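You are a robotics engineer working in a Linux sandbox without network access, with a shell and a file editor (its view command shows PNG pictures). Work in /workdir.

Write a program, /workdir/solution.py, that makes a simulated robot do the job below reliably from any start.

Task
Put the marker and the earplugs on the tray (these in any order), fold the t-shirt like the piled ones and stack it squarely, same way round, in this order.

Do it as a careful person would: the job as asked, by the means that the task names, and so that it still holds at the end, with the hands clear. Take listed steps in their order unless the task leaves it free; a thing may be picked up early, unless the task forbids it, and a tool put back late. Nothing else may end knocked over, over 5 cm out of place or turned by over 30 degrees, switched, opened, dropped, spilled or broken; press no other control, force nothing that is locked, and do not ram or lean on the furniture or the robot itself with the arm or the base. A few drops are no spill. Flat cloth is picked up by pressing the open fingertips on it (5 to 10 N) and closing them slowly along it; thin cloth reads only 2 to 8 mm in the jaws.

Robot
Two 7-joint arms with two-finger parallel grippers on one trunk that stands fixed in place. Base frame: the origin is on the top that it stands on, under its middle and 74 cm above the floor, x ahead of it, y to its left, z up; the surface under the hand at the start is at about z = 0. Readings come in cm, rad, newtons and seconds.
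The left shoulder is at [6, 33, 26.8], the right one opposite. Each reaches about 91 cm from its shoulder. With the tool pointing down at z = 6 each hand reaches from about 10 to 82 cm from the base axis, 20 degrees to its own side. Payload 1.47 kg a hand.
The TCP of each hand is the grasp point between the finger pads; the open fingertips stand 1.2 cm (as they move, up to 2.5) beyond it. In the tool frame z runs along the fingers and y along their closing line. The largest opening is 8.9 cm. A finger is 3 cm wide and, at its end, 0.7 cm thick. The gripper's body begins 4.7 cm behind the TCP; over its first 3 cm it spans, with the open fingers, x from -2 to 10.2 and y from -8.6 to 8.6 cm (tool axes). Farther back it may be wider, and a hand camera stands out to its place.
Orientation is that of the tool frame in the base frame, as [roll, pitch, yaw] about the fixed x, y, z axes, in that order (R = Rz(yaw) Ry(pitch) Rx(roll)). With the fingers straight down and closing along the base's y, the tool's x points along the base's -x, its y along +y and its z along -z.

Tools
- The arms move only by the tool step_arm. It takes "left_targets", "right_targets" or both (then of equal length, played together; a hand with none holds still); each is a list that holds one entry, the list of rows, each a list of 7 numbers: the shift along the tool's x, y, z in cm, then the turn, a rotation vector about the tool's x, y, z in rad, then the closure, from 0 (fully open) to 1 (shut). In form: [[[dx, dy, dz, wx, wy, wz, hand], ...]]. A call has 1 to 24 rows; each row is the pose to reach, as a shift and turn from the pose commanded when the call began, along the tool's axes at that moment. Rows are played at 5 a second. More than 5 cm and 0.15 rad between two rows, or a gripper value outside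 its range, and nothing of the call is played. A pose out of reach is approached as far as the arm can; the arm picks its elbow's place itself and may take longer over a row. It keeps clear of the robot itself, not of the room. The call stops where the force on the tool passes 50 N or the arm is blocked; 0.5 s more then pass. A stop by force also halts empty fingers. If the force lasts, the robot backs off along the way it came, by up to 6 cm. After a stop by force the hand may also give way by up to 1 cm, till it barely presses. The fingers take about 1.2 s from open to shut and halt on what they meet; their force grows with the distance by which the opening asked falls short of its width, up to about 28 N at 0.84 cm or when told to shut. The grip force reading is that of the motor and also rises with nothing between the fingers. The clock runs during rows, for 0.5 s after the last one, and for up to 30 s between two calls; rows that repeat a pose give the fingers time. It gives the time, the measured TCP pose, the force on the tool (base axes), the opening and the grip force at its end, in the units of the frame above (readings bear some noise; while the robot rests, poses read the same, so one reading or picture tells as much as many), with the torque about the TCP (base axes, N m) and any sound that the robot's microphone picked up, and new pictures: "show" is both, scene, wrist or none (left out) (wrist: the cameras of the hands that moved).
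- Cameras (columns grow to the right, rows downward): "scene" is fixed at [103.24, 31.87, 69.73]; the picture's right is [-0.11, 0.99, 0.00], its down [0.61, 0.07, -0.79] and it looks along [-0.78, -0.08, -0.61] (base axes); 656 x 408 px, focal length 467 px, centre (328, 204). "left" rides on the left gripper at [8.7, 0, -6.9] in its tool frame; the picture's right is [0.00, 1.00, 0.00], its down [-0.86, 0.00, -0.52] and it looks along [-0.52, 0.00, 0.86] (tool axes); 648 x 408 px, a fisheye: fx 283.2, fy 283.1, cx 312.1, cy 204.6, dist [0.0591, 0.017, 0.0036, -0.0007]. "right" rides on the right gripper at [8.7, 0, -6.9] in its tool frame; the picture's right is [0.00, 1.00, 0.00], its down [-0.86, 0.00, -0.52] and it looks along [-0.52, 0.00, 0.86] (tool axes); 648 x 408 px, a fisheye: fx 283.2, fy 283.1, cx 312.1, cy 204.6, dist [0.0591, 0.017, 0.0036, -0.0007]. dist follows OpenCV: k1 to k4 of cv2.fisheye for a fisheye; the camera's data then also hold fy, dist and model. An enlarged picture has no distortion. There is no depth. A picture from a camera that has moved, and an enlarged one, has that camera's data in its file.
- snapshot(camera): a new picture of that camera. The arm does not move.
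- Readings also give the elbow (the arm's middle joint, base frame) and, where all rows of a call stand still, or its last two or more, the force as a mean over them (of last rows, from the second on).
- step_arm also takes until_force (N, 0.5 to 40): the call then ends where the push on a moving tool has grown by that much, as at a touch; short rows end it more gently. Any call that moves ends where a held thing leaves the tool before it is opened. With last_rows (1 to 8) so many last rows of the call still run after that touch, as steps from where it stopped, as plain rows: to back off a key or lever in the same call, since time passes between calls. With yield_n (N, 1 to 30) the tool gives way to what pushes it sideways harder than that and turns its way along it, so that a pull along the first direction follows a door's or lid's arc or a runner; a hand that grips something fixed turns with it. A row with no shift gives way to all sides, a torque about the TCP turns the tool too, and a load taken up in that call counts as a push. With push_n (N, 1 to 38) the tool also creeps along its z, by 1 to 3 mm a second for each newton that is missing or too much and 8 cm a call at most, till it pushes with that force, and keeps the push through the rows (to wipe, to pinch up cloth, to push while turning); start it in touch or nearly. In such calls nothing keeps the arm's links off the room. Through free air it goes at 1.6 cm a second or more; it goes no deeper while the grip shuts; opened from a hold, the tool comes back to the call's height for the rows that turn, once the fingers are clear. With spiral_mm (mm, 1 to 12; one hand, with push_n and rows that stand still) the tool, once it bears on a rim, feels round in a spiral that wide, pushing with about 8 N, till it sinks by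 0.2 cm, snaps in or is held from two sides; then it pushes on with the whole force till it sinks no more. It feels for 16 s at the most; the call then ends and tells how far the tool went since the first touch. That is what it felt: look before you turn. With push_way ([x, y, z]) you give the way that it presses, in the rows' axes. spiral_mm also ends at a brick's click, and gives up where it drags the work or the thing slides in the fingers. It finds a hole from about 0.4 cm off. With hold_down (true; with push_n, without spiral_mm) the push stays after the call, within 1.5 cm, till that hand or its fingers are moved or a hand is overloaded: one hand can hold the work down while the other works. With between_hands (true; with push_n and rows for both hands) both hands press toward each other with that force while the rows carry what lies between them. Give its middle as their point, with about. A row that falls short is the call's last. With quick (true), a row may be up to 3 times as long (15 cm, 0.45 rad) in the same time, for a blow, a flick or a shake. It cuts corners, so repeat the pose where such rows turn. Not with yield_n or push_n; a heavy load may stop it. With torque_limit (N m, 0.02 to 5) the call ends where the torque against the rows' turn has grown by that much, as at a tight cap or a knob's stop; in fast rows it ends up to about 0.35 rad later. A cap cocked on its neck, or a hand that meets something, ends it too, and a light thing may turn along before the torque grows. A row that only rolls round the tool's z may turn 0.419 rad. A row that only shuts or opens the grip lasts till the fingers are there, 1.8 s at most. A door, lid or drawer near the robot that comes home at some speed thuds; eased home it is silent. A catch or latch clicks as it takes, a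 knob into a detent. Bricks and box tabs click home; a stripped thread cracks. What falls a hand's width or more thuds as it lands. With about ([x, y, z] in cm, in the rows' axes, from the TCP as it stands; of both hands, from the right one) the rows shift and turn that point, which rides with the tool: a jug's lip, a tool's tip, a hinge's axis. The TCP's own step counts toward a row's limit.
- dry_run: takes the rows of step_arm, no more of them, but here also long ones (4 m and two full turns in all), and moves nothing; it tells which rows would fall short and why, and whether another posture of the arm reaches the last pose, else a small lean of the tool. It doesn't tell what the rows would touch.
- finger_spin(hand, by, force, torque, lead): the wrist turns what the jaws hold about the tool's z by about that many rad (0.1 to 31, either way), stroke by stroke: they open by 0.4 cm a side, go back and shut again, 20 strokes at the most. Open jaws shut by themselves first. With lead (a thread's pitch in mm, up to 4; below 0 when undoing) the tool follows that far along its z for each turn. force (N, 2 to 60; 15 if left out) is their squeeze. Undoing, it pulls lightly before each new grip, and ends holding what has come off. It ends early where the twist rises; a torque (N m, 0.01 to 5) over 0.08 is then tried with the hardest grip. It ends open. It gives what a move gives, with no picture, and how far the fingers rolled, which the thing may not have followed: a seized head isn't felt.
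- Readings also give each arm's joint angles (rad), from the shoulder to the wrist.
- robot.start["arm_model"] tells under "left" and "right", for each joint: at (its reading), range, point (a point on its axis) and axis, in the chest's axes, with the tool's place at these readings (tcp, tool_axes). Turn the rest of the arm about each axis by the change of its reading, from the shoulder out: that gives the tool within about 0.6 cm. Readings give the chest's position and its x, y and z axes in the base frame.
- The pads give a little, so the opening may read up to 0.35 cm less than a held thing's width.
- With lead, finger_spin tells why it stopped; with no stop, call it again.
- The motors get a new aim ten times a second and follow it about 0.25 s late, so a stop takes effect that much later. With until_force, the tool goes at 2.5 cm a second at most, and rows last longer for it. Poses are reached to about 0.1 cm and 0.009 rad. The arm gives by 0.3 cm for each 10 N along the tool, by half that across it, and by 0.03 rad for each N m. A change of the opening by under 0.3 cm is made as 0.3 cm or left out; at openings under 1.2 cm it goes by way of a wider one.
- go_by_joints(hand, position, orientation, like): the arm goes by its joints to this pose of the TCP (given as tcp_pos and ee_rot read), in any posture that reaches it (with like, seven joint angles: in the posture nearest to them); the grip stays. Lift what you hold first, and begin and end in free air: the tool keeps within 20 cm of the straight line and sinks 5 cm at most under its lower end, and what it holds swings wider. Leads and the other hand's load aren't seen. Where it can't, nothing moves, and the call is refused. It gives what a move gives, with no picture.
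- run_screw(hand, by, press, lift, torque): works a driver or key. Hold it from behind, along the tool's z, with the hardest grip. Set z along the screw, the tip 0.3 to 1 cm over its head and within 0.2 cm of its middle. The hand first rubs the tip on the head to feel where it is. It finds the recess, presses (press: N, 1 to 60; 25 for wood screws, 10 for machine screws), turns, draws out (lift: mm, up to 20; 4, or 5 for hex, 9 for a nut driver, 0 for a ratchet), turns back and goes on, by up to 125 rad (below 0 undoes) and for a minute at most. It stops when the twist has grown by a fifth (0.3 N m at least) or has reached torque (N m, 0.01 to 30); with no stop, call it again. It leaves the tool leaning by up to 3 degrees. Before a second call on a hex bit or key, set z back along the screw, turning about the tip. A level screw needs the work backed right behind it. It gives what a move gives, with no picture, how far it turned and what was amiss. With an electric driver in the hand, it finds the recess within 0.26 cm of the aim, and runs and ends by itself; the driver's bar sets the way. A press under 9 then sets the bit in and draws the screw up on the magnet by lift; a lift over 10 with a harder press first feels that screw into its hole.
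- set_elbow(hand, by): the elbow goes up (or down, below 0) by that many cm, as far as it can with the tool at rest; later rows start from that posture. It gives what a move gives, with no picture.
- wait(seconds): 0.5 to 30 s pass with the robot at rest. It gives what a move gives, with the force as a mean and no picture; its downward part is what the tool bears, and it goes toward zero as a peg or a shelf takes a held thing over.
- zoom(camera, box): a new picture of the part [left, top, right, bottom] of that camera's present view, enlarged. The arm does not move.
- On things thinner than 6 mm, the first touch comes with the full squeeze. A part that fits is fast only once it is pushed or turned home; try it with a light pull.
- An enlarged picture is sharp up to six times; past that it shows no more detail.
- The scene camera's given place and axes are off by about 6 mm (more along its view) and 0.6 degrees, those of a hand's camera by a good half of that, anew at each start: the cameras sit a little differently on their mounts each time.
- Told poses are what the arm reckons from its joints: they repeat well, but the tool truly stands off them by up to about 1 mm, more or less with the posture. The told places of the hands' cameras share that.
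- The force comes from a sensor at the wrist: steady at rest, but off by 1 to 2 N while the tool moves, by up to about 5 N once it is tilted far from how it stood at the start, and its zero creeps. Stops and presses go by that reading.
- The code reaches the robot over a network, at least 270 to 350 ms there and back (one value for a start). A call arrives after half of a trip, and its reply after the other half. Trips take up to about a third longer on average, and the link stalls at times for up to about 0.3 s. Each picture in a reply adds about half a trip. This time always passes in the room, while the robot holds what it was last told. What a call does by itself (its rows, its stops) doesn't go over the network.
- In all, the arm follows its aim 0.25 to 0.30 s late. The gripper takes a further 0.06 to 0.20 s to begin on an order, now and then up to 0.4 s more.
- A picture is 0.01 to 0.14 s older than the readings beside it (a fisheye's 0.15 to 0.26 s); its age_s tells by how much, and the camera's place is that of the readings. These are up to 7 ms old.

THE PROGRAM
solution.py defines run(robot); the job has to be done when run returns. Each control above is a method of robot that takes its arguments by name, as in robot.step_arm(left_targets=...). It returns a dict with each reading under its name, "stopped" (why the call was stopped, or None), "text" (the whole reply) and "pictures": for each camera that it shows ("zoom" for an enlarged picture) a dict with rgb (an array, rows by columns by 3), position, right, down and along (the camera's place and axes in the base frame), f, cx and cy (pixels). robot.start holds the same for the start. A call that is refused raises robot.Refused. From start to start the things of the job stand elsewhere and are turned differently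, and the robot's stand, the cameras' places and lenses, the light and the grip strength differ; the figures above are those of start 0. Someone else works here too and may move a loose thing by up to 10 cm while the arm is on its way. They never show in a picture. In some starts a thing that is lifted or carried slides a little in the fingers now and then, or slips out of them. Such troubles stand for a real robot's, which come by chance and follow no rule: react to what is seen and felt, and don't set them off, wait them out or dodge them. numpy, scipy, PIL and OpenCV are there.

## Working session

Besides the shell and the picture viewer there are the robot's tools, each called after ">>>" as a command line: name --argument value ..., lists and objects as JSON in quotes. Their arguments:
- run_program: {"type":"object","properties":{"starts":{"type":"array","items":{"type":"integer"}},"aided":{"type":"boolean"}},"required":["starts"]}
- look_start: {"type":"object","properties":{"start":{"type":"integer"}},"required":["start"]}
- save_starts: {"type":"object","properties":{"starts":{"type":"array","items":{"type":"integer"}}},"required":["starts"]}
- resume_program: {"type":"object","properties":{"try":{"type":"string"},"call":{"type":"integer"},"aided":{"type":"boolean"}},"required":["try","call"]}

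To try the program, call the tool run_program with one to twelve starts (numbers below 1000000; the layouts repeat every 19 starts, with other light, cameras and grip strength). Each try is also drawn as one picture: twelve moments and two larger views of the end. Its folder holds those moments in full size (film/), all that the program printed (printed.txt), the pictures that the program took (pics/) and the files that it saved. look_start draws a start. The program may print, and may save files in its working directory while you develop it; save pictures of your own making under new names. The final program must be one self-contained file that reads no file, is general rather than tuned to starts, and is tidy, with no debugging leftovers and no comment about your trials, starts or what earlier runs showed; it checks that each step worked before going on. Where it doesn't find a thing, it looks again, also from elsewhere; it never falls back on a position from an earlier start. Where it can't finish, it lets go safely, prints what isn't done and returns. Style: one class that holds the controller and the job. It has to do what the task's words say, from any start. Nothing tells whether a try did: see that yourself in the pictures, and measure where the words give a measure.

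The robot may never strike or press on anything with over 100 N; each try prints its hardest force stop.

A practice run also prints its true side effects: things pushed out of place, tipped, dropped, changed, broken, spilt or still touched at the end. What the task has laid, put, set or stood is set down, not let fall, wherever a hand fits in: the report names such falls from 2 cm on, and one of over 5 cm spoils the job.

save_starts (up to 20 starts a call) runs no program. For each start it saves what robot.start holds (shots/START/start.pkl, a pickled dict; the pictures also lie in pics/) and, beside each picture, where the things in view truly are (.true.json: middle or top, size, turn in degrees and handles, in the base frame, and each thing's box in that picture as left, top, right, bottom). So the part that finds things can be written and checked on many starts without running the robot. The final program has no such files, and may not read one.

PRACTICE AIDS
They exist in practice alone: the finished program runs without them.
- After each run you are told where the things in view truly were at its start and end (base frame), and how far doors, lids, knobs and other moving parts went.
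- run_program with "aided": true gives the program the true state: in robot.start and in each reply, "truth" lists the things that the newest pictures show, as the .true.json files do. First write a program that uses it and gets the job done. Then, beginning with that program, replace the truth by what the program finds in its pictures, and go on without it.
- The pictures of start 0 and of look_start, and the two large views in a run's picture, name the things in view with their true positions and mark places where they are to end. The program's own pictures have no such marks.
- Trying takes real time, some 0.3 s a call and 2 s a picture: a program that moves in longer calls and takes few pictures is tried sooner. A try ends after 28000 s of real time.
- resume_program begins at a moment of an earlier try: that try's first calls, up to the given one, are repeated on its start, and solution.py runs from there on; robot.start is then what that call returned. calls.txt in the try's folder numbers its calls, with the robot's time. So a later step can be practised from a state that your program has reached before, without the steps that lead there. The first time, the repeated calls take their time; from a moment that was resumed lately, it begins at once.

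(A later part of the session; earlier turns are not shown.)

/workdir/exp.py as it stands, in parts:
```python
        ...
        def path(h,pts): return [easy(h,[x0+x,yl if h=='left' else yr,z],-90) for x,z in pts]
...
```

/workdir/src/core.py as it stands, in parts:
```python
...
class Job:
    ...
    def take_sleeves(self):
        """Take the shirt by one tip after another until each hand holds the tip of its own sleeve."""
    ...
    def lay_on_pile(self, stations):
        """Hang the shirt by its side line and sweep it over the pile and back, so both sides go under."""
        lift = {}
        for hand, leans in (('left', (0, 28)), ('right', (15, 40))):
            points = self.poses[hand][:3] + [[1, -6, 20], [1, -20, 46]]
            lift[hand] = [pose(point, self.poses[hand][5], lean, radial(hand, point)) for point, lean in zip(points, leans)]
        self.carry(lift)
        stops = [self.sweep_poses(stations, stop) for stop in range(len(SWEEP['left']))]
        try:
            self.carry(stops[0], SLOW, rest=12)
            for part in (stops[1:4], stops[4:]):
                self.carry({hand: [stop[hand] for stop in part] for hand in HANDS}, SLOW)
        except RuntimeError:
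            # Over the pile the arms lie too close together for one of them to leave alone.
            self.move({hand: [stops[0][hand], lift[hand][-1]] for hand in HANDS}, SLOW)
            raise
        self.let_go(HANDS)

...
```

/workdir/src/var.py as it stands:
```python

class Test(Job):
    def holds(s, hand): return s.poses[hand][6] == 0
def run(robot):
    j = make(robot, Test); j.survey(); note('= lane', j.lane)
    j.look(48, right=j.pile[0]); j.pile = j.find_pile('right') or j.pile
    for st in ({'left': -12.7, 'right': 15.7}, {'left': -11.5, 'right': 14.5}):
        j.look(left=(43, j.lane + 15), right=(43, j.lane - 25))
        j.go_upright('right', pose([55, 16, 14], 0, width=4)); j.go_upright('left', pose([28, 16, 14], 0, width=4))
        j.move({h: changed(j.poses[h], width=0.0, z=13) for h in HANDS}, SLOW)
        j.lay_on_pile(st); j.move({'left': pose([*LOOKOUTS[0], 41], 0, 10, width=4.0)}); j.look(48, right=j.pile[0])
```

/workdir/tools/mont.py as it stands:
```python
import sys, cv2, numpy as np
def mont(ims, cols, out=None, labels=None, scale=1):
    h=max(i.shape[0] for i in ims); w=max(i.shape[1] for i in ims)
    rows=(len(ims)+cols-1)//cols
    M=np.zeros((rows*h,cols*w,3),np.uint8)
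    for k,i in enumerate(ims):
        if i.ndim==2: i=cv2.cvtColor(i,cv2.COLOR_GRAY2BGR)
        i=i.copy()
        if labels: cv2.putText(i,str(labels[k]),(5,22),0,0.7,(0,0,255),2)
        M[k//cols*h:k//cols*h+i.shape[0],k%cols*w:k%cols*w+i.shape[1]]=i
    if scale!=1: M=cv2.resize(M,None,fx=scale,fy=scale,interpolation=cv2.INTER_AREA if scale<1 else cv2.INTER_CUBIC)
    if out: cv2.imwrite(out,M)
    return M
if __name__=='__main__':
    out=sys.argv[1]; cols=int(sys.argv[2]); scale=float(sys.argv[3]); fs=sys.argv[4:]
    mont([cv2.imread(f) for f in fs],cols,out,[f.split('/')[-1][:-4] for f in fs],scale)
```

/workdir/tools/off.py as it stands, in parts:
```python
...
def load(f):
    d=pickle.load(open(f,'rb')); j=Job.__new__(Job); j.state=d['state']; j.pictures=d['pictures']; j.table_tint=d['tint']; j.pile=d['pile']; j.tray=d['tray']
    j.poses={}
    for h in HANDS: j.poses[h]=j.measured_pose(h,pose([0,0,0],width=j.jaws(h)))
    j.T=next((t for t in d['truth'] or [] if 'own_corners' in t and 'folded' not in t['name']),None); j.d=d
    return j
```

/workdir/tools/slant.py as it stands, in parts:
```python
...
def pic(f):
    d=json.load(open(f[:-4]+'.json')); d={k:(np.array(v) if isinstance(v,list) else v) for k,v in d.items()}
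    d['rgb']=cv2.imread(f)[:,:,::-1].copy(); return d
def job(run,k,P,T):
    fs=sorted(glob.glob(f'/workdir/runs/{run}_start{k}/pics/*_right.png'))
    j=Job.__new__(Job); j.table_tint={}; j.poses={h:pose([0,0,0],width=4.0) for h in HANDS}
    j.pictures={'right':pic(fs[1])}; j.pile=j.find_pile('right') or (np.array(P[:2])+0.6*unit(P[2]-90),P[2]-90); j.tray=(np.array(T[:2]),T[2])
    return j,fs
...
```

```bash
cd /workdir && cut -c1-260 runs/024_start22/log.txt
```

```text
#1 t=4.6/9 survey.look  |L 41.0 30.0 41.0 w3.99 F -0.3 0.0 0.2 |R 39.5 -27.2 41.0 w3.99 F 0.4 0.0 -0.4 
          HS [[39.6, 11.8, 0.9], [29.3, 8.3, 0.1], [38.7, 21.2, 0.8], [37.7, 4.1, 0.1]] N [19.5, 14.0, 0.4]
    = find_pile ([36.42, -33.85], -12.85)
    = find_tray ([50.86, 50.13], 54.09)
    = lane 8.900000000000603
#2 t=6.6/12 look  |L 41.0 30.0 41.0 w3.99 F 0.0 -0.2 -0.1 |R 39.9 -34.0 48.0 w3.99 F 0.1 0.2 -0.2 
          HS [[39.6, 11.8, 0.9], [29.3, 8.3, 0.1], [38.7, 21.2, 0.8], [37.7, 4.1, 0.1]] N [19.5, 14.0, 0.4]
    = find_pile ([36.23, -33.84], -13.78)
#3 t=8.6/17 look  |L 43.0 23.9 41.0 w3.99 F -0.1 0.1 0.1 |R 43.0 -16.1 41.0 w3.99 F 0.1 0.0 -0.4 
          HS [[39.6, 11.8, 0.9], [29.3, 8.3, 0.1], [38.7, 21.2, 0.8], [37.7, 4.1, 0.1]] N [19.5, 14.0, 0.4]
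#4 t=11.4/19 go_upright go_by_joints |L 43.0 23.9 41.0 w3.99 F -0.1 0.3 0.2 |R 55.0 16.0 13.9 w3.99 F -0.1 0.6 -0.3 
#5 t=12.6/20 go_upright  |L 43.0 23.9 41.0 w3.99 F -0.1 0.2 0.1 |R 55.0 16.0 14.0 w3.99 F 0.0 0.3 -0.1 
#6 t=14.7/25 go_upright go_by_joints |L 28.0 16.0 14.0 w3.99 F -0.2 -0.2 0.3 |R 55.0 16.0 14.0 w3.99 F 0.2 0.1 -0.3 
#7 t=15.8/33 go_upright  |L 28.0 16.0 14.0 w3.99 F 0.0 -0.3 0.3 |R 55.0 16.0 14.0 w3.99 F -0.1 0.1 -0.2 
#8 t=17.4/46   |L 27.9 16.0 13.0 w0.15 F -0.2 -0.1 0.2 |R 55.0 15.9 13.1 w0.0 F 0.0 0.1 0.2 
#9 t=20.4/78 lay_on_pile.carry  |L 29.1 -4.0 49.0 w0.12 F -0.1 -0.3 -1.1 |R 55.9 -4.0 48.9 w0.0 F 1.7 0.0 -1.5 
          EL [-0.79, 37.49, 55.4] [7.31, -32.5, 56.49] [0.72, -0.45, 0.2, 1.89, 0.14, 1.22, 0.91]
          HS [[36.3, 4.1, 12.3], [29.9, 1.0, 15.4], [17.9, 1.7, 4.0], [37.7, -1.5, 2.9]] N [20.6, -7.8, 5.3]
#10 t=22.8/108 lay_on_pile.carry  |L 25.6 -16.3 59.3 w0.0 F 0.3 -0.8 0.3 |R 52.1 -24.7 59.4 w0.0 F 1.1 0.1 -1.5 stopped in row 8 (left hand): the held thing left the tool; the commanded pose i
          EL [2.4, 34.21, 56.29] [0.51, -36.89, 55.81] [0.78, -0.28, 0.32, 1.65, 0.17, 0.93, 0.84]
          HS [[35.4, -16.5, 0.2], [28.5, -15.4, 0.6], [17.1, -10.7, 0.1], [32.9, -22.6, 4.4]] N [17.6, -22.5, 0.3]
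    !! carry the shirt was lost or held back on the way
#11 t=26.1/124 lay_on_pile  |L 29.0 -4.1 49.1 w0.0 F 0.1 -0.5 0.2 |R 56.0 -4.2 49.2 w0.0 F 1.8 0.0 -1.2 
          EL [-1.2, 37.4, 55.41] [7.51, -32.39, 56.5] [0.69, -0.46, 0.22, 1.89, 0.16, 1.21, 0.9]
    !! lay_on_pile the shirt was lost or held back on the way
```

```bash
cd /workdir && sed -i 's/16, 14\]/16, 21]/g; s/z=13)/z=20)/' src/var.py && cat src/core.py src/dev.py src/var.py | sed 's/\[\[1, -6, 20\], \[1, -20, 46\]\]/[[1, -6, 3], [1, -20, 29]]/' > solution.py && python3 -m py_compile solution.py && echo ok
```

```text
ok
```

>>> resume_program --try "022_start22" --call 1 --aided true

```text
start 22: the program ran to its end; ended at 80 s after 30 calls; force stops 0; side effects: none; picture: runs/025_start22/film.png
truly, at the start (base frame, cm): marker middle [48.2, -4.8, 0.8], turned -2.0 degrees; tray middle [51.0, 50.3, 1.4], turned -126.0 degrees; earplugs middle [48.7, 25.5, 1.0], turned -4.0 degrees; blue t-shirt middle [30.1, 10.5, 4.1], its own corners (two of the hem, then the upper outer ends) [[39.6, 11.8, 0.9], [29.3, 8.3, 0.1], [38.7, 21.2, 0.8], [37.7, 4.1, 0.1]], the middle of its top edge [19.5, 14.0, 0.4], 12% lying open; washing basket middle [20.1, 57.1, 4.5], turned -174.0 degrees
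truly, at the end (base frame, cm): marker middle [48.2, -4.8, 0.8], turned -2.0 degrees; tray middle [51.0, 50.3, 1.4], turned -126.0 degrees; earplugs middle [48.7, 25.5, 1.0], turned -4.0 degrees; blue t-shirt middle [30.1, 10.5, 4.1], its own corners (two of the hem, then the upper outer ends) [[39.6, 11.8, 0.9], [29.3, 8.3, 0.1], [38.7, 21.2, 0.8], [37.7, 4.1, 0.1]], the middle of its top edge [19.5, 14.0, 0.4], 12% lying open; folded work shirt middle [36.1, -34.1, 2.9], turned 76.0 degrees
```

>>> resume_program --try "022_start25" --call 1 --aided true

```text
start 25: the program ran to its end; ended at 72 s after 30 calls; force stops 0; side effects: none; picture: runs/026_start25/film.png
truly, at the start (base frame, cm): marker middle [54.1, 1.5, 0.8], turned -35.0 degrees; tray middle [46.7, 66.3, 1.4], turned 146.0 degrees; earplugs middle [51.5, 33.7, 1.0], turned -142.0 degrees; blue t-shirt middle [30.1, 20.5, 4.1], its own corners (two of the hem, then the upper outer ends) [[39.6, 21.8, 0.9], [29.3, 18.3, 0.1], [38.7, 31.2, 0.8], [37.7, 14.0, 0.1]], the middle of its top edge [19.5, 24.0, 0.4], 12% lying open; washing basket middle [11.6, 67.7, 4.5], turned -177.0 degrees; folded work shirt middle [37.2, -23.9, 2.9], turned 106.0 degrees; folded work shirt middle [36.1, -24.8, 0.9], turned 103.0 degrees
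truly, at the end (base frame, cm): marker middle [54.1, 1.5, 0.8], turned -35.0 degrees; tray middle [46.7, 66.3, 1.4], turned 146.0 degrees; earplugs middle [51.5, 33.7, 1.0], turned -142.0 degrees; blue t-shirt middle [30.1, 20.5, 4.1], its own corners (two of the hem, then the upper outer ends) [[39.6, 21.8, 0.9], [29.3, 18.3, 0.1], [38.7, 31.2, 0.8], [37.7, 14.0, 0.1]], the middle of its top edge [19.5, 24.0, 0.4], 12% lying open
```

```bash
cd /workdir && grep -E "ELBOW|TEXT|stopped|!!" runs/025_start22/log.txt runs/026_start25/log.txt | cut -c1-250; echo "--- logic check of the new branches, offline"; cat > /tmp/logic.py <<'EOF'
import sys,glob; sys.path.insert(0,'/workdir/tools')
from slant import *
j,fs=job('023',114,(40.1,-26.9,97),(48.4,56.1,39)); P={int(f.split('/')[-1][:3]):f for f in fs}
seq=[99,279,295,311,340,356,372,395,411,427,450,465,481,99]
j.state={'t':0}; j.face_down=True
j.holds=lambda h:True; j.take_lowest_tip=lambda:True
j.take_any_tip=lambda way=None:print('take_any_tip',way)
def lay():
    n=seq.pop(0); j.pictures={'right':pic(P[n])}; print('lay',n); return 70
j.lay_slantwise=lay
j.change_hold=lambda t,i:print('   change_hold',t.round(0),round(i))
j.pinch_tip=lambda *a:print('   accepted',a) or True
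j.take_sleeves(); print(j.face_down)
EOF
python3 /tmp/logic.py; cp src/core.py solution.py; cp src/core.py src/core_027.py; python3 -m py_compile solution.py && cmp solution.py src/core.py && echo installed
```

```text
--- logic check of the new branches, offline
take_any_tip [-0.08715574  0.9961947 ]
lay 99
   change_hold [51. -0.] 132
lay 279
lay 295
lay 311
   change_hold [57. 29.] -153
lay 340
lay 356
lay 372
   change_hold [50. 24.] -179
lay 395
lay 411
lay 427
   change_hold [ 34. -10.] 131
lay 450
lay 465
lay 481
   change_hold [51. 24.] -179
lay 99
   accepted ('right', array([50.86411479, -0.28244107]), 131.53899325361334)
False
installed
```

>>> run_program --starts '[114,126,127,128,129,130,131,132,133,134,135,136]'

```text
start 114: the program ran to its end; ended at 286 s after 110 calls; force stops 0; side effects: none; picture: runs/027_start114/film.png
truly, at the start (base frame, cm): marker middle [50.3, -1.1, 0.8], turned 120.0 degrees; tray middle [48.5, 55.9, 1.4], turned -141.0 degrees; earplugs middle [51.5, 22.8, 1.0], turned -93.0 degrees; blue t-shirt middle [28.9, 18.5, 4.1], its own corners (two of the hem, then the upper outer ends) [[19.4, 17.2, 0.9], [29.7, 20.7, 0.1], [20.3, 7.8, 0.8], [21.3, 24.9, 0.1]], the middle of its top edge [39.5, 15.0, 0.4], 12% lying open; washing basket middle [16.8, 56.8, 4.5], turned 167.0 degrees; folded work shirt middle [40.1, -26.9, 2.9], turned 97.0 degrees; folded work shirt middle [38.7, -28.2, 0.9], turned 95.0 degrees
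truly, at the end (base frame, cm): marker middle [47.0, 57.9, 1.2], turned -141.0 degrees; tray middle [48.4, 56.0, 1.4], turned -141.0 degrees; earplugs middle [49.7, 54.4, 1.4], turned 39.0 degrees; blue t-shirt middle [41.4, -27.5, 5.3], its own corners (two of the hem, then the upper outer ends) [[27.9, -29.9, 4.2], [28.9, -24.5, 4.9], [37.2, -34.7, 5.5], [33.8, -22.8, 4.0]], the middle of its top edge [23.2, -28.5, 4.1], 28% lying open

start 126: the program ran to its end; ended at 244 s after 97 calls; force stops 0; side effects: none; picture: runs/027_start126/film.png
truly, at the start (base frame, cm): marker middle [52.9, 1.1, 0.8], turned 1.0 degrees; tray middle [49.9, 55.7, 1.4], turned 18.0 degrees; earplugs middle [53.8, 27.0, 1.0], turned -75.0 degrees; blue t-shirt middle [28.9, 18.5, 4.1], its own corners (two of the hem, then the upper outer ends) [[19.4, 17.2, 0.9], [29.7, 20.7, 0.1], [20.3, 7.8, 0.8], [21.3, 24.9, 0.1]], the middle of its top edge [39.5, 15.0, 0.4], 12% lying open; washing basket middle [16.7, 59.1, 4.5], turned -178.0 degrees
truly, at the end (base frame, cm): marker middle [49.5, 57.4, 1.2], turned 18.0 degrees; tray middle [50.0, 55.1, 1.4], turned 18.0 degrees; earplugs middle [50.7, 53.0, 1.4], turned 18.0 degrees; blue t-shirt middle [37.2, -32.8, 5.2], its own corners (two of the hem, then the upper outer ends) [[23.3, -32.4, 4.4], [23.2, -25.6, 4.9], [32.2, -38.3, 4.9], [32.6, -27.6, 4.5]], the middle of its top edge [19.8, -29.7, 4.1], 27% lying open

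start 127: the program ran to its end; ended at 754 s after 268 calls; force stops 0; side effects: none; picture: runs/027_start127/film.png
truly, at the start (base frame, cm): marker middle [48.2, -3.1, 0.8], turned -31.0 degrees; tray middle [48.7, 59.2, 1.4], turned -38.0 degrees; earplugs middle [58.5, 24.6, 1.0], turned -44.0 degrees; blue t-shirt middle [30.1, 15.5, 4.1], its own corners (two of the hem, then the upper outer ends) [[39.6, 16.8, 0.9], [29.3, 13.3, 0.1], [38.7, 26.2, 0.8], [37.7, 9.0, 0.1]], the middle of its top edge [19.5, 19.0, 0.4], 12% lying open; washing basket middle [19.1, 56.3, 4.5], turned -174.0 degrees
truly, at the end (base frame, cm): marker middle [50.4, 61.3, 1.2], turned -38.0 degrees; tray middle [48.8, 59.4, 1.4], turned -38.0 degrees; earplugs middle [47.5, 57.4, 1.4], turned -38.0 degrees; blue t-shirt middle [38.1, -31.6, 5.1], its own corners (two of the hem, then the upper outer ends) [[23.1, -39.6, 4.1], [24.0, -32.4, 4.1], [35.3, -39.3, 4.9], [31.4, -27.5, 4.0]], the middle of its top edge [21.2, -35.2, 4.1], 27% lying open

start 128: the program ran to its end; ended at 230 s after 92 calls; force stops 0; side effects: none; picture: runs/027_start128/film.png
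truly, at the start (base frame, cm): marker middle [56.2, 3.0, 0.8], turned -147.0 degrees; tray middle [44.0, 58.0, 1.4], turned -139.0 degrees; earplugs middle [51.4, 30.7, 1.0], turned 81.0 degrees; blue t-shirt middle [28.9, 18.5, 4.1], its own corners (two of the hem, then the upper outer ends) [[19.4, 17.2, 0.9], [29.7, 20.7, 0.1], [20.3, 7.8, 0.8], [21.3, 24.9, 0.1]], the middle of its top edge [39.5, 15.0, 0.4], 12% lying open; washing basket middle [12.1, 60.3, 4.5], turned 175.0 degrees; folded work shirt middle [37.3, -27.9, 2.9], turned 79.0 degrees
truly, at the end (base frame, cm): marker middle [43.1, 59.5, 1.2], turned -138.0 degrees; tray middle [44.1, 57.9, 1.4], turned -139.0 degrees; earplugs middle [45.8, 56.0, 1.4], turned 42.0 degrees; blue t-shirt middle [38.0, -28.6, 5.1], its own corners (two of the hem, then the upper outer ends) [[21.9, -28.3, 4.1], [24.9, -21.1, 4.4], [32.2, -33.7, 4.9], [34.4, -23.1, 4.0]], the middle of its top edge [20.9, -23.6, 4.1], 28% lying open; folded work shirt middle [37.3, -27.9, 2.9], turned 79.0 degrees

start 129: the program ran to its end; ended at 247 s after 95 calls; force stops 0; side effects: none; picture: runs/027_start129/film.png
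truly, at the start (base frame, cm): marker middle [55.3, -2.1, 0.8], turned 153.0 degrees; tray middle [45.8, 51.5, 1.4], turned -15.0 degrees; earplugs middle [52.4, 26.4, 1.0], turned 9.0 degrees; blue t-shirt middle [30.1, 15.5, 4.1], its own corners (two of the hem, then the upper outer ends) [[39.6, 16.8, 0.9], [29.3, 13.3, 0.1], [38.7, 26.2, 0.8], [37.7, 9.0, 0.1]], the middle of its top edge [19.5, 19.0, 0.4], 12% lying open; washing basket middle [16.1, 56.5, 4.5], turned -175.0 degrees
truly, at the end (base frame, cm): marker middle [47.0, 53.6, 1.2], turned 164.0 degrees; tray middle [45.8, 51.5, 1.4], turned -16.0 degrees; earplugs middle [45.3, 49.3, 1.4], turned -15.0 degrees; blue t-shirt middle [41.9, -32.4, 5.1], its own corners (two of the hem, then the upper outer ends) [[26.0, -35.0, 4.5], [26.8, -28.7, 4.1], [35.6, -34.2, 5.6], [38.8, -26.3, 4.0]], the middle of its top edge [24.3, -32.3, 4.2], 27% lying open

start 130: the program ran to its end; ended at 234 s after 93 calls; force stops 0; side effects: none; picture: runs/027_start130/film.png
truly, at the start (base frame, cm): marker middle [52.7, 1.6, 0.8], turned 101.0 degrees; tray middle [44.2, 49.4, 1.4], turned -76.0 degrees; earplugs middle [55.4, 23.3, 1.0], turned 138.0 degrees; blue t-shirt middle [30.1, 15.5, 4.1], its own corners (two of the hem, then the upper outer ends) [[39.6, 16.8, 0.9], [29.3, 13.3, 0.1], [38.7, 26.2, 0.8], [37.7, 9.0, 0.1]], the middle of its top edge [19.5, 19.0, 0.4], 12% lying open; washing basket middle [14.3, 58.8, 4.5], turned -173.0 degrees; folded work shirt middle [36.1, -29.3, 2.9], turned 96.0 degrees
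truly, at the end (base frame, cm): marker middle [45.8, 50.2, 1.2], turned -76.0 degrees; tray middle [43.7, 49.3, 1.4], turned -76.0 degrees; earplugs middle [41.3, 48.9, 1.4], turned -76.0 degrees; blue t-shirt middle [37.3, -30.0, 5.1], its own corners (two of the hem, then the upper outer ends) [[23.5, -33.5, 4.5], [22.1, -27.8, 4.5], [33.3, -37.0, 4.9], [33.0, -26.1, 4.0]], the middle of its top edge [19.7, -30.4, 4.1], 28% lying open

start 131: the program ran to its end; ended at 232 s after 90 calls; force stops 0; side effects: none; picture: runs/027_start131/film.png
truly, at the start (base frame, cm): marker middle [52.8, 5.0, 0.8], turned 51.0 degrees; tray middle [43.7, 52.7, 1.4], turned -72.0 degrees; earplugs middle [56.8, 24.1, 1.0], turned 129.0 degrees; blue t-shirt middle [28.9, 18.5, 4.1], its own corners (two of the hem, then the upper outer ends) [[19.4, 17.2, 0.9], [29.7, 20.7, 0.1], [20.3, 7.8, 0.8], [21.3, 24.9, 0.1]], the middle of its top edge [39.5, 15.0, 0.4], 12% lying open; washing basket middle [14.2, 58.7, 4.5], turned 159.0 degrees; folded work shirt middle [39.5, -28.1, 2.9], turned 99.0 degrees; folded work shirt middle [38.2, -29.7, 0.9], turned 97.0 degrees
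truly, at the end (base frame, cm): marker middle [45.1, 53.3, 1.2], turned 107.0 degrees; tray middle [43.1, 52.5, 1.4], turned -72.0 degrees; earplugs middle [40.7, 51.7, 1.4], turned -73.0 degrees; blue t-shirt middle [40.4, -28.5, 5.2], its own corners (two of the hem, then the upper outer ends) [[26.3, -32.8, 4.3], [26.9, -27.5, 4.8], [35.5, -35.2, 5.7], [37.8, -26.1, 4.8]], the middle of its top edge [22.5, -31.3, 4.1], 29% lying open; folded work shirt middle [39.5, -28.1, 2.9], turned 99.0 degrees

start 132: the program ran to its end; ended at 237 s after 90 calls; force stops 0; side effects: none; picture: runs/027_start132/film.png
truly, at the start (base frame, cm): marker middle [48.0, 0.4, 0.8], turned -6.0 degrees; tray middle [50.6, 57.1, 1.4], turned -75.0 degrees; earplugs middle [54.4, 20.0, 1.0], turned -114.0 degrees; blue t-shirt middle [30.1, 10.5, 4.1], its own corners (two of the hem, then the upper outer ends) [[39.6, 11.8, 0.9], [29.3, 8.3, 0.1], [38.7, 21.2, 0.8], [37.7, 4.0, 0.1]], the middle of its top edge [19.5, 14.0, 0.4], 12% lying open; washing basket middle [21.8, 55.9, 4.5], turned 174.0 degrees
truly, at the end (base frame, cm): marker middle [52.9, 57.3, 1.2], turned 106.0 degrees; tray middle [50.4, 57.0, 1.4], turned -75.0 degrees; earplugs middle [48.2, 56.3, 1.4], turned -75.0 degrees; blue t-shirt middle [40.0, -37.2, 5.1], its own corners (two of the hem, then the upper outer ends) [[25.8, -36.0, 4.1], [28.8, -29.6, 5.2], [32.1, -39.9, 5.3], [39.6, -31.0, 4.3]], the middle of its top edge [21.2, -33.8, 4.1], 29% lying open

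start 133: the program ran to its end; ended at 253 s after 95 calls; force stops 0; side effects: none; picture: runs/027_start133/film.png
truly, at the start (base frame, cm): marker middle [50.3, -1.1, 0.8], turned 120.0 degrees; tray middle [48.5, 55.9, 1.4], turned -141.0 degrees; earplugs middle [51.5, 22.9, 1.0], turned -93.0 degrees; blue t-shirt middle [28.9, 18.5, 4.1], its own corners (two of the hem, then the upper outer ends) [[19.4, 17.2, 0.9], [29.7, 20.7, 0.1], [20.3, 7.8, 0.8], [21.3, 24.9, 0.1]], the middle of its top edge [39.5, 15.0, 0.4], 12% lying open; washing basket middle [16.8, 56.8, 4.5], turned 167.0 degrees; folded work shirt middle [40.1, -26.9, 2.9], turned 97.0 degrees
truly, at the end (base frame, cm): marker middle [47.5, 57.2, 1.2], turned -141.0 degrees; tray middle [48.7, 55.6, 1.4], turned -141.0 degrees; earplugs middle [50.2, 53.8, 1.4], turned 39.0 degrees; blue t-shirt middle [40.8, -27.9, 5.2], its own corners (two of the hem, then the upper outer ends) [[27.3, -30.9, 4.3], [25.7, -24.8, 4.4], [37.3, -34.9, 5.4], [35.5, -24.3, 4.0]], the middle of its top edge [23.0, -28.2, 4.1], 28% lying open

start 134: the program ran to its end; ended at 242 s after 90 calls; force stops 0; side effects: none; picture: runs/027_start134/film.png
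truly, at the start (base frame, cm): marker middle [49.2, 2.7, 0.8], turned 92.0 degrees; tray middle [43.0, 60.0, 1.4], turned -160.0 degrees; earplugs middle [48.4, 28.4, 1.0], turned 168.0 degrees; blue t-shirt middle [30.1, 15.5, 4.1], its own corners (two of the hem, then the upper outer ends) [[39.6, 16.8, 0.9], [29.3, 13.3, 0.1], [38.7, 26.2, 0.8], [37.7, 9.0, 0.1]], the middle of its top edge [19.5, 19.0, 0.4], 12% lying open; washing basket middle [11.5, 59.3, 4.5], turned 178.0 degrees; folded work shirt middle [35.9, -28.2, 2.9], turned 85.0 degrees
truly, at the end (base frame, cm): marker middle [42.5, 61.8, 1.2], turned -161.0 degrees; tray middle [43.1, 59.7, 1.4], turned -161.0 degrees; earplugs middle [44.0, 57.5, 1.4], turned -161.0 degrees; blue t-shirt middle [37.0, -29.3, 5.1], its own corners (two of the hem, then the upper outer ends) [[23.0, -28.8, 4.2], [23.4, -22.8, 4.7], [32.3, -35.2, 5.2], [32.9, -24.5, 4.0]], the middle of its top edge [19.0, -26.3, 4.1], 28% lying open

start 135: the program ran to its end; ended at 249 s after 95 calls; force stops 0; side effects: none; picture: runs/027_start135/film.png
truly, at the start (base frame, cm): marker middle [48.6, 2.9, 0.8], turned -93.0 degrees; tray middle [47.8, 55.6, 1.4], turned 130.0 degrees; earplugs middle [53.2, 25.8, 1.0], turned -56.0 degrees; blue t-shirt middle [28.9, 18.5, 4.1], its own corners (two of the hem, then the upper outer ends) [[19.4, 17.2, 0.9], [29.7, 20.7, 0.1], [20.3, 7.8, 0.8], [21.3, 24.9, 0.1]], the middle of its top edge [39.5, 15.0, 0.4], 12% lying open; washing basket middle [15.2, 56.9, 4.5], turned 163.0 degrees; folded work shirt middle [39.4, -31.5, 2.9], turned 81.0 degrees
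truly, at the end (base frame, cm): marker middle [49.2, 56.6, 1.2], turned -51.0 degrees; tray middle [47.4, 55.2, 1.4], turned 130.0 degrees; earplugs middle [45.7, 53.5, 1.4], turned -51.0 degrees; blue t-shirt middle [41.7, -33.3, 5.4], its own corners (two of the hem, then the upper outer ends) [[31.9, -30.5, 4.2], [29.3, -29.7, 4.2], [34.3, -37.9, 4.6], [39.1, -29.1, 4.7]], the middle of its top edge [23.7, -29.1, 4.1], 27% lying open

start 136: the program ran to its end; ended at 215 s after 90 calls; force stops 0; side effects: none; picture: runs/027_start136/film.png
truly, at the start (base frame, cm): marker middle [48.2, -4.8, 0.8], turned -2.0 degrees; tray middle [51.0, 50.3, 1.4], turned -126.0 degrees; earplugs middle [48.7, 25.5, 1.0], turned -4.0 degrees; blue t-shirt middle [30.1, 10.5, 4.1], its own corners (two of the hem, then the upper outer ends) [[39.6, 11.8, 0.9], [29.3, 8.3, 0.1], [38.7, 21.2, 0.8], [37.7, 4.1, 0.1]], the middle of its top edge [19.5, 14.0, 0.4], 12% lying open; washing basket middle [20.1, 57.1, 4.5], turned -174.0 degrees
truly, at the end (base frame, cm): marker middle [48.9, 51.5, 1.2], turned 54.0 degrees; tray middle [51.1, 50.3, 1.4], turned -126.0 degrees; earplugs middle [52.9, 49.0, 1.4], turned 53.0 degrees; blue t-shirt middle [37.4, -34.7, 5.3], its own corners (two of the hem, then the upper outer ends) [[22.7, -34.5, 4.4], [26.2, -27.2, 4.8], [30.1, -39.7, 5.7], [34.4, -30.5, 4.0]], the middle of its top edge [20.2, -29.9, 4.1], 27% lying open; folded work shirt middle [36.1, -34.1, 2.9], turned 76.0 degrees
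```

```bash
cd /workdir && A=$(python3 - <<'EOF'
import json,glob
out=[]
for k in [114]+list(range(126,137)):
    P=None
    for f in glob.glob(f'/workdir/shots/{k%19}/pics/000_*.true.json'):
        for t in json.load(open(f))['things']:
            if 'folded' in t['name'] and t['centre'][2]>2: P=t
    out.append(f"{k}:{P['centre'][0]},{P['centre'][1]},{P['yaw']}" if P else f"{k}:none")
print(' '.join(out))
EOF
); echo $A; A=$(echo $A | tr ' ' '\n' | grep -v none | tr '\n' ' '); python3 tools/plain.py 027 $A; python3 tools/plain2.py 027 $A; for k in 114 $(seq 126 136); do echo "$k: $(cat runs/027_start$k/printed.txt | tr '\n' '|')"; done
```

```text
114:none 126:none 127:none 128:none 129:none 130:none 131:none 132:none 133:none 134:35.9,-28.2,85.0 135:none 136:none
134 far [-9.6, -14.8, -15.3, -15.2, -15.0, -14.8] (min -15.3) near [13.2, 13.5, 12.9] (max 13.5) fold [17.1, 17.6, 17.6] (max 17.7) top [-11.4, -12.4, -13.4] (min -13.7) print [0.7 0.4] turn -4.7
134 out far [1.  1.8 1.8 1. ] near [0.  0.2 0.3 0.2] fold [-0.2 -0.2 -0.2 -0.2  0.2] print shift [-1.   0.6] | pile fold [17.3 17.6 17.8 17.7 17.4]
114: 
126: 
127: 
128: 
129: 
130: 
131: 
132: 
133: 
134: 
135: 
136: 
```

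View /workdir/view/a.png

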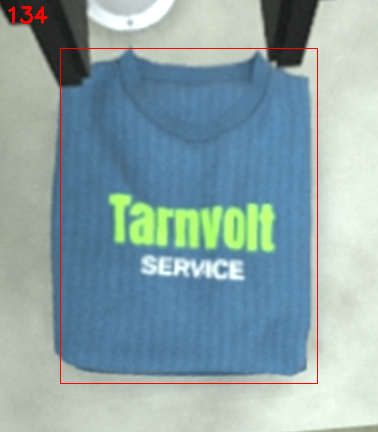

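```bash
cd /workdir && A=$(python3 - <<'EOF'
import pickle,glob,re
known={0:(40.1,-26.9,97),1:(35.9,-28.2,85),2:(39.4,-31.5,81),3:(36.1,-34.1,76),14:(37.3,-27.9,79),16:(36.1,-29.3,96),17:(39.5,-28.1,99)}
for d in sorted(glob.glob('/workdir/runs/0[12]*_start*')):
    lay=int(d.split('start')[1])%19
    if lay in known or lay not in (12,13,15,18): continue
    for f in sorted(glob.glob(d+'/*.pkl'))[:3]:
        try: T=pickle.load(open(f,'rb')).get('truth') or []
        except Exception: continue
        for t in T:
            if 'folded' in t['name'] and t['centre'][2]>2: known.setdefault(lay,(*t['centre'][:2],t['yaw']))
print(' '.join(f"{k}:{','.join(map(str,known[k%19]))}" if k%19 in known else f'{k}:none' for k in [114]+list(range(126,137))))
EOF
); echo $A; A=$(echo $A | tr ' ' '\n' | grep -v none | tr '\n' ' '); python3 tools/plain.py 027 $A; python3 tools/plain2.py 027 $A
```

```text
114:40.1,-26.9,97 126:36.1,-32.6,83.0 127:37.4,-31.2,106.0 128:37.3,-27.9,79 129:40.4,-31.9,90.0 130:36.1,-29.3,96 131:39.5,-28.1,99 132:38.4,-37.2,77.0 133:40.1,-26.9,97 134:35.9,-28.2,85 135:39.4,-31.5,81 136:36.1,-34.1,76
114 far [-14.4, -14.5, -14.4, -13.8, -13.7, -13.8] (min -14.5) near [13.3, 12.8, 12.8] (max 13.3) fold [18.1, 17.9, 18.0] (max 19.0) top [-16.8, -15.5, -14.1] (min -17.0) print [0.2 0.1] turn -2.0
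126 far [-5.4, -13.9, -14.0, -13.4, -13.3, -13.3] (min -14.0) near [14.6, 14.4, 14.2] (max 14.6) fold [17.6, 18.0, 17.7] (max 18.0) top [-10.9, -12.2, -13.6] (min -15.3) print [1.  0.9] turn -2.2
127 far [-14.1, -14.4, -14.4, -14.2, -13.7, -13.7] (min -14.5) near [10.0, 13.3, 13.4] (max 13.6) fold [17.7, 18.2, 17.8] (max 18.2) top [-17.0, -14.5, -11.3] (min -17.0) print [1.3 0. ] turn -2.6
128 far [-11.5, -14.2, -14.2, -14.2, -13.7, -13.1] (min -14.3) near [13.9, 13.5, 13.4] (max 13.9) fold [17.1, 17.5, 17.0] (max 17.5) top [-11.7, -13.8, -16.1] (min -16.1) print [0.9 0.6] turn -3.0
129 far [-14.1, -14.3, -14.5, -14.5, -14.3, -13.7] (min -14.5) near [14.1, 13.7, 13.1] (max 14.1) fold [18.0, 17.4, 17.2] (max 18.0) top [-16.4, -16.0, -15.6] (min -16.4) print [ 1.8 -0.1] turn -0.7
130 far [-14.2, -14.8, -15.2, -15.6, -15.4, -15.1] (min -15.6) near [8.1, 12.8, 12.8] (max 13.3) fold [17.7, 18.0, 17.8] (max 18.2) top [-13.6, -12.4, -11.3] (min -15.6) print [1.2 0.2] turn -3.3
131 far [-14.1, -14.5, -14.5, -14.4, -13.8, -13.6] (min -14.6) near [14.1, 13.7, 13.5] (max 14.1) fold [17.7, 18.0, 18.0] (max 18.2) top [-17.1, -15.6, -14.0] (min -17.1) print [0.8 0.6] turn -1.2
132 far [-13.2, -13.1, -13.5, -13.7, -12.9, -13.1] (min -13.7) near [14.7, 14.3, 13.9] (max 14.7) fold [18.0, 17.9, 17.5] (max 18.3) top [-12.5, -15.1, -16.2] (min -17.0) print [ 0.6 -0.2] turn 2.1
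133 far [-15.0, -15.3, -15.4, -15.1, -14.2, -14.0] (min -15.4) near [12.9, 12.6, 12.8] (max 13.0) fold [17.5, 17.9, 17.4] (max 17.9) top [-17.0, -15.7, -14.3] (min -17.0) print [ 0.8 -0.1] turn -4.3
134 far [-9.6, -14.8, -15.3, -15.2, -15.0, -14.8] (min -15.3) near [13.2, 13.5, 12.9] (max 13.5) fold [17.1, 17.6, 17.6] (max 17.7) top [-11.4, -12.4, -13.4] (min -13.7) print [0.7 0.4] turn -4.7
135 far [-13.4, -14.4, -14.9, -15.3, -15.2, -14.8] (min -15.4) near [12.9, 12.7, 12.8] (max 12.9) fold [18.0, 17.6, 17.3] (max 18.3) top [-14.5, -15.0, -14.6] (min -17.1) print [ 1.5 -0. ] turn 0.3
136 far [-5.4, -15.0, -14.6, -13.8, -13.7, -13.8] (min -15.0) near [13.4, 13.4, 13.3] (max 13.5) fold [17.4, 17.6, 17.2] (max 18.0) top [-10.2, -13.0, -16.4] (min -16.4) print [0.2 0.5] turn -0.2
114 out far [ 0.6  0.8  0.2 -0.2] near [-0.3 -0.4 -0.4 -0.2] fold [ 0.4  0.3 -0.2 -0.1  0.4] print shift [-1.9  0.3] | pile fold [17.7 18.1 18.1 18.  17.6]
126 out far [ 0.4  0.6  0.2 -0.3] near [0.4 0.5 0.6 0.5] fold [-0.2 -0.2 -0.2 -0.2  0. ] print shift [-0.9  0.6] | pile fold [17.8 18.1 18.2 18.1 17.7]
127 out far [ 0.9  1.   0.8 -0. ] near [-0.2 -0.4 -0.2  0.1] fold [-0.1 -0.1 -0.2 -0.2 -0.2] print shift [-0.9  0. ] | pile fold [17.8 18.2 18.4 18.3 18. ]
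128 out far [0.7 1.  1.  0.1] near [0.1 0.1 0.3 0.2] fold [-0.  -0.2 -0.1 -0.2 -0.2] print shift [-0.7  0.6] | pile fold [17.1 17.5 17.6 17.5 17.2]
129 out far [1.  1.4 1.4 0.8] near [-0.2  0.   0.  -0.2] fold [ 0.8 -0.2 -0.2 -0.2  0. ] print shift [ 0.2 -0.2] | pile fold [17.2 17.4 17.6 17.6 17.2]
130 out far [0.8 1.3 1.5 1. ] near [-0.2 -0.4  0.   0.1] fold [ 0.  -0.2 -0.2 -0.1 -0.2] print shift [-0.9  0.7] | pile fold [17.7 18.1 18.2 18.2 18. ]
131 out far [0.8 1.1 1.  0.1] near [0.5 0.2 0.2 0.4] fold [ 0.  -0.  -0.1 -0.1  0.3] print shift [-1.3  0.6] | pile fold [17.7 18.  18.1 18.  17.7]
132 out far [-0.2  0.5  0.8 -0.3] near [0.8 0.7 0.8 0.9] fold [ 0.8  0.7  0.2 -0.1  0.3] print shift [-1.  -0.4] | pile fold [17.2 17.5 17.6 17.5 17.2]
133 out far [1.3 1.7 1.4 0.2] near [-0.3 -0.4 -0.4 -0.4] fold [-0.2 -0.2 -0.2 -0.3 -0.2] print shift [-1.3  0.3] | pile fold [17.7 18.1 18.1 18.  17.6]
134 out far [1.  1.8 1.8 1. ] near [0.  0.2 0.3 0.2] fold [-0.2 -0.2 -0.2 -0.2  0.2] print shift [-1.   0.6] | pile fold [17.3 17.6 17.8 17.7 17.4]
135 out far [0.6 1.4 1.7 1.2] near [-0.4 -0.4 -0.3 -0.2] fold [ 0.7 -0.1 -0.3 -0.3 -0.2] print shift [-0.4  0.4] | pile fold [17.4 17.8 17.9 17.8 17.5]
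136 out far [ 1.1  1.   0.3 -0.2] near [-0.1  0.1  0.1  0. ] fold [0.2 0.3 0.  0.  0.1] print shift [-1.2  0.7] | pile fold [17.2 17.5 17.6 17.4 17.1]
```

View /workdir/view/a.png

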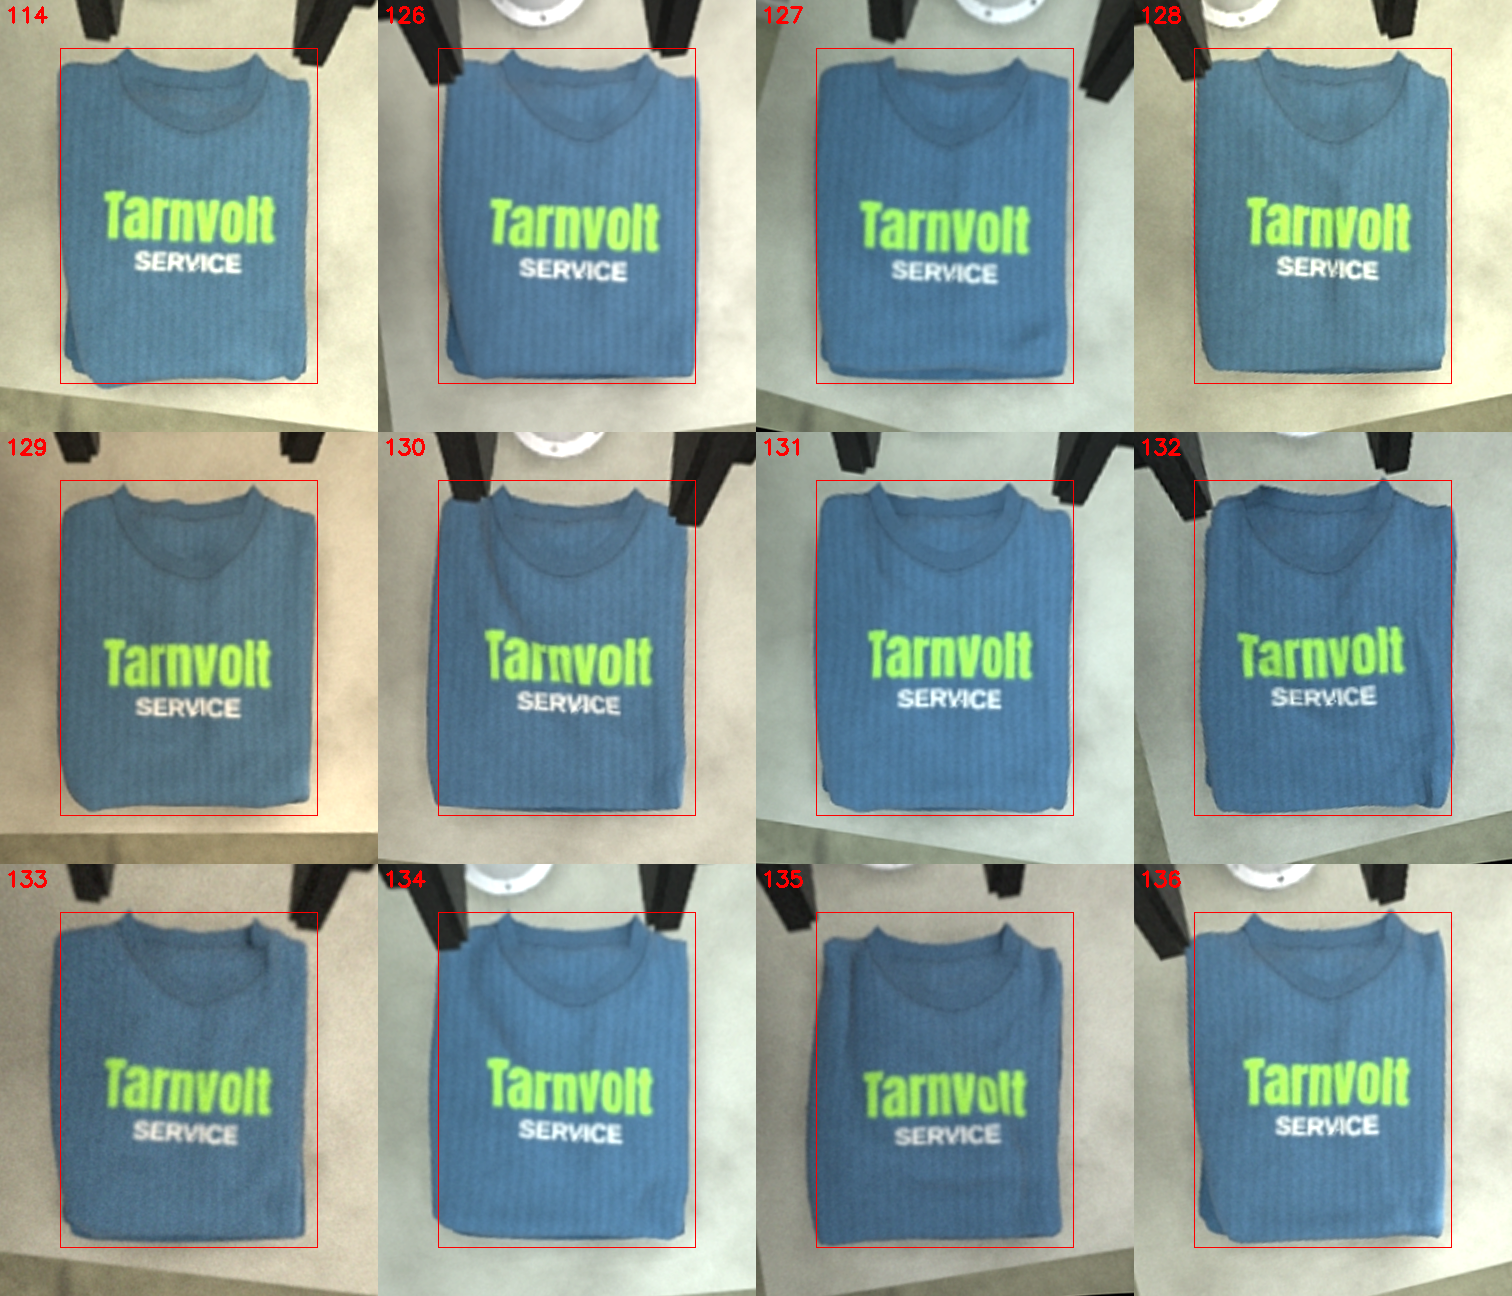

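```bash
cd /workdir && for k in 114 $(seq 126 136); do echo "$k: $(ls runs/027_start$k/pics | grep png | grep -v ^000 | sed 's/_left.png/L/; s/_right.png/R/' | tr '\n' ' ')"; done; python3 tools/slant.py 027 127 37.4,-31.2,106 48.8,59.4,-38; cp view/a.png view/b.png; python3 tools/slant.py 027 114 40.1,-26.9,97 48.4,56.1,39; grep -n "" runs/023_start114/calls.txt | sed -n '100,116p' | tr '\n' ';'
```

```text
114: 001L 001R 002L 003L 009L 016L 017L 018L 024L 030L 032L 032R 036L 036R 048R 050R 056R 057R 070R 076R 077R 090R 104L 104R 105L 123L 123R 140R 141L 142L 
126: 001L 001R 002L 003L 011L 013L 018L 025L 026L 028L 033L 040L 041L 041R 043L 043R 058R 060R 073R 087L 087R 088L 107L 107R 124R 125L 126L 
127: 001L 001R 002L 003L 009L 015L 016L 018L 023L 030L 034L 034R 035L 035R 051R 052R 058R 059R 073R 078R 079R 092R 097R 099R 111R 124R 125R 130R 131R 136R 137R 149R 154R 155R 160R 161R 165R 166R 178R 182R 183R 188R 189R 194R 195R 206R 218R 219R 230R 234R 235R 246R 258R 259R 270R 282L 282R 283L 299L 299R 314R 315L 316L 
128: 001L 001R 002L 003L 009L 015L 016L 018L 023L 030L 031L 031R 033L 033R 048R 050R 064R 078L 078R 080L 098L 098R 115R 116L 120L 
129: 001L 001R 002L 003L 009L 015L 016L 018L 023L 030L 031L 031R 032L 032R 048R 049R 055R 056R 070R 084L 084R 085L 104L 104R 121R 122L 123L 
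130: 001L 001R 002L 003L 009L 016L 017L 018L 025L 032L 036L 036R 040L 040R 053R 054R 068R 083L 083R 084L 103L 103R 120R 121L 122L 
131: 001L 001R 002L 003L 009L 016L 017L 018L 024L 030L 032L 032R 036L 036R 048R 050R 064R 079L 079R 080L 099L 099R 116R 117L 118L 
132: 001L 001R 002L 003L 009L 015L 017L 018L 023L 030L 031L 031R 033L 033R 048R 050R 064R 078L 078R 080L 099L 099R 116R 117L 118L 
133: 001L 001R 002L 003L 009L 016L 017L 018L 024L 031L 032L 032R 033L 033R 049R 050R 056R 057R 070R 084L 084R 086L 104L 104R 121R 122L 123L 
134: 001L 001R 002L 003L 009L 015L 017L 018L 023L 030L 031L 031R 033L 033R 048R 050R 064R 079L 079R 080L 099L 099R 116R 117L 118L 
135: 001L 001R 002L 003L 009L 015L 017L 018L 023L 030L 031L 031R 033L 033R 048R 050R 056R 057R 071R 085L 085R 086L 105L 105R 122R 123L 124L 
136: 001L 001R 002L 003L 009L 015L 016L 018L 023L 030L 031L 031R 032L 032R 047R 049R 063R 077L 077R 079L 098L 098R 115R 116L 117L 
lane 14.100000000000676
73 misfit 1.33 tip [ 38. -11.] hand 1 letters 0.0 area 1156 sharp [ 35. -14.]
92 misfit 1.51 tip [ 28. -14.] hand -1 letters 0.0 area 1313 sharp [ 34. -14.]
111 misfit 1.48 tip [ 27. -14.] hand -1 letters 0.0 area 1229 sharp [38. 26.]
149 misfit 1.67 tip [36. -8.] hand 1 letters 0.0 area 1155 sharp [39. 19.]
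178 misfit 1.64 tip [ 33. -12.] hand -1 letters 0.0 area 1114 sharp [40. 19.]
206 misfit 1.61 tip [36. 38.] hand 1 letters 0.0 area 1139 sharp [41. 19.]
230 misfit 1.25 tip [53.  1.] hand 1 letters 15.2 area 1887 sharp [50. -3.]
246 misfit 0.72 tip [51. -6.] hand 1 letters 15.7 area 2019 sharp [48. -8.]
270 misfit 0.89 tip [55. -1.] hand 1 letters 0.0 area 1807 sharp [52. -4.]
lane 16.100000000000705
70 misfit 1.17 tip [40. -8.] hand 1 letters 0.0 area 1157 sharp [ 38. -11.]
90 misfit 0.94 tip [44. -7.] hand 1 letters 0.0 area 1239 sharp [ 41. -10.]
100:100 254.5 s step_arm;101:101 257.4 s step_arm;102:102 259.5 s step_arm;103:103 261.6 s step_arm;104:104 264.3 s step_arm;105:105 266.8 s go_by_joints;106:106 267.8 s step_arm;107:107 269.1 s step_arm;108:108 277.9 s step_arm;109:109 282.2 s step_arm;110:110 285.6 s step_arm;111:111 289.2 s step_arm;112:112 290.9 s step_arm;113:113 293.3 s step_arm;114:114 297.1 s step_arm;115:115 300.5 s step_arm;116:116 304.3 s step_arm;
```

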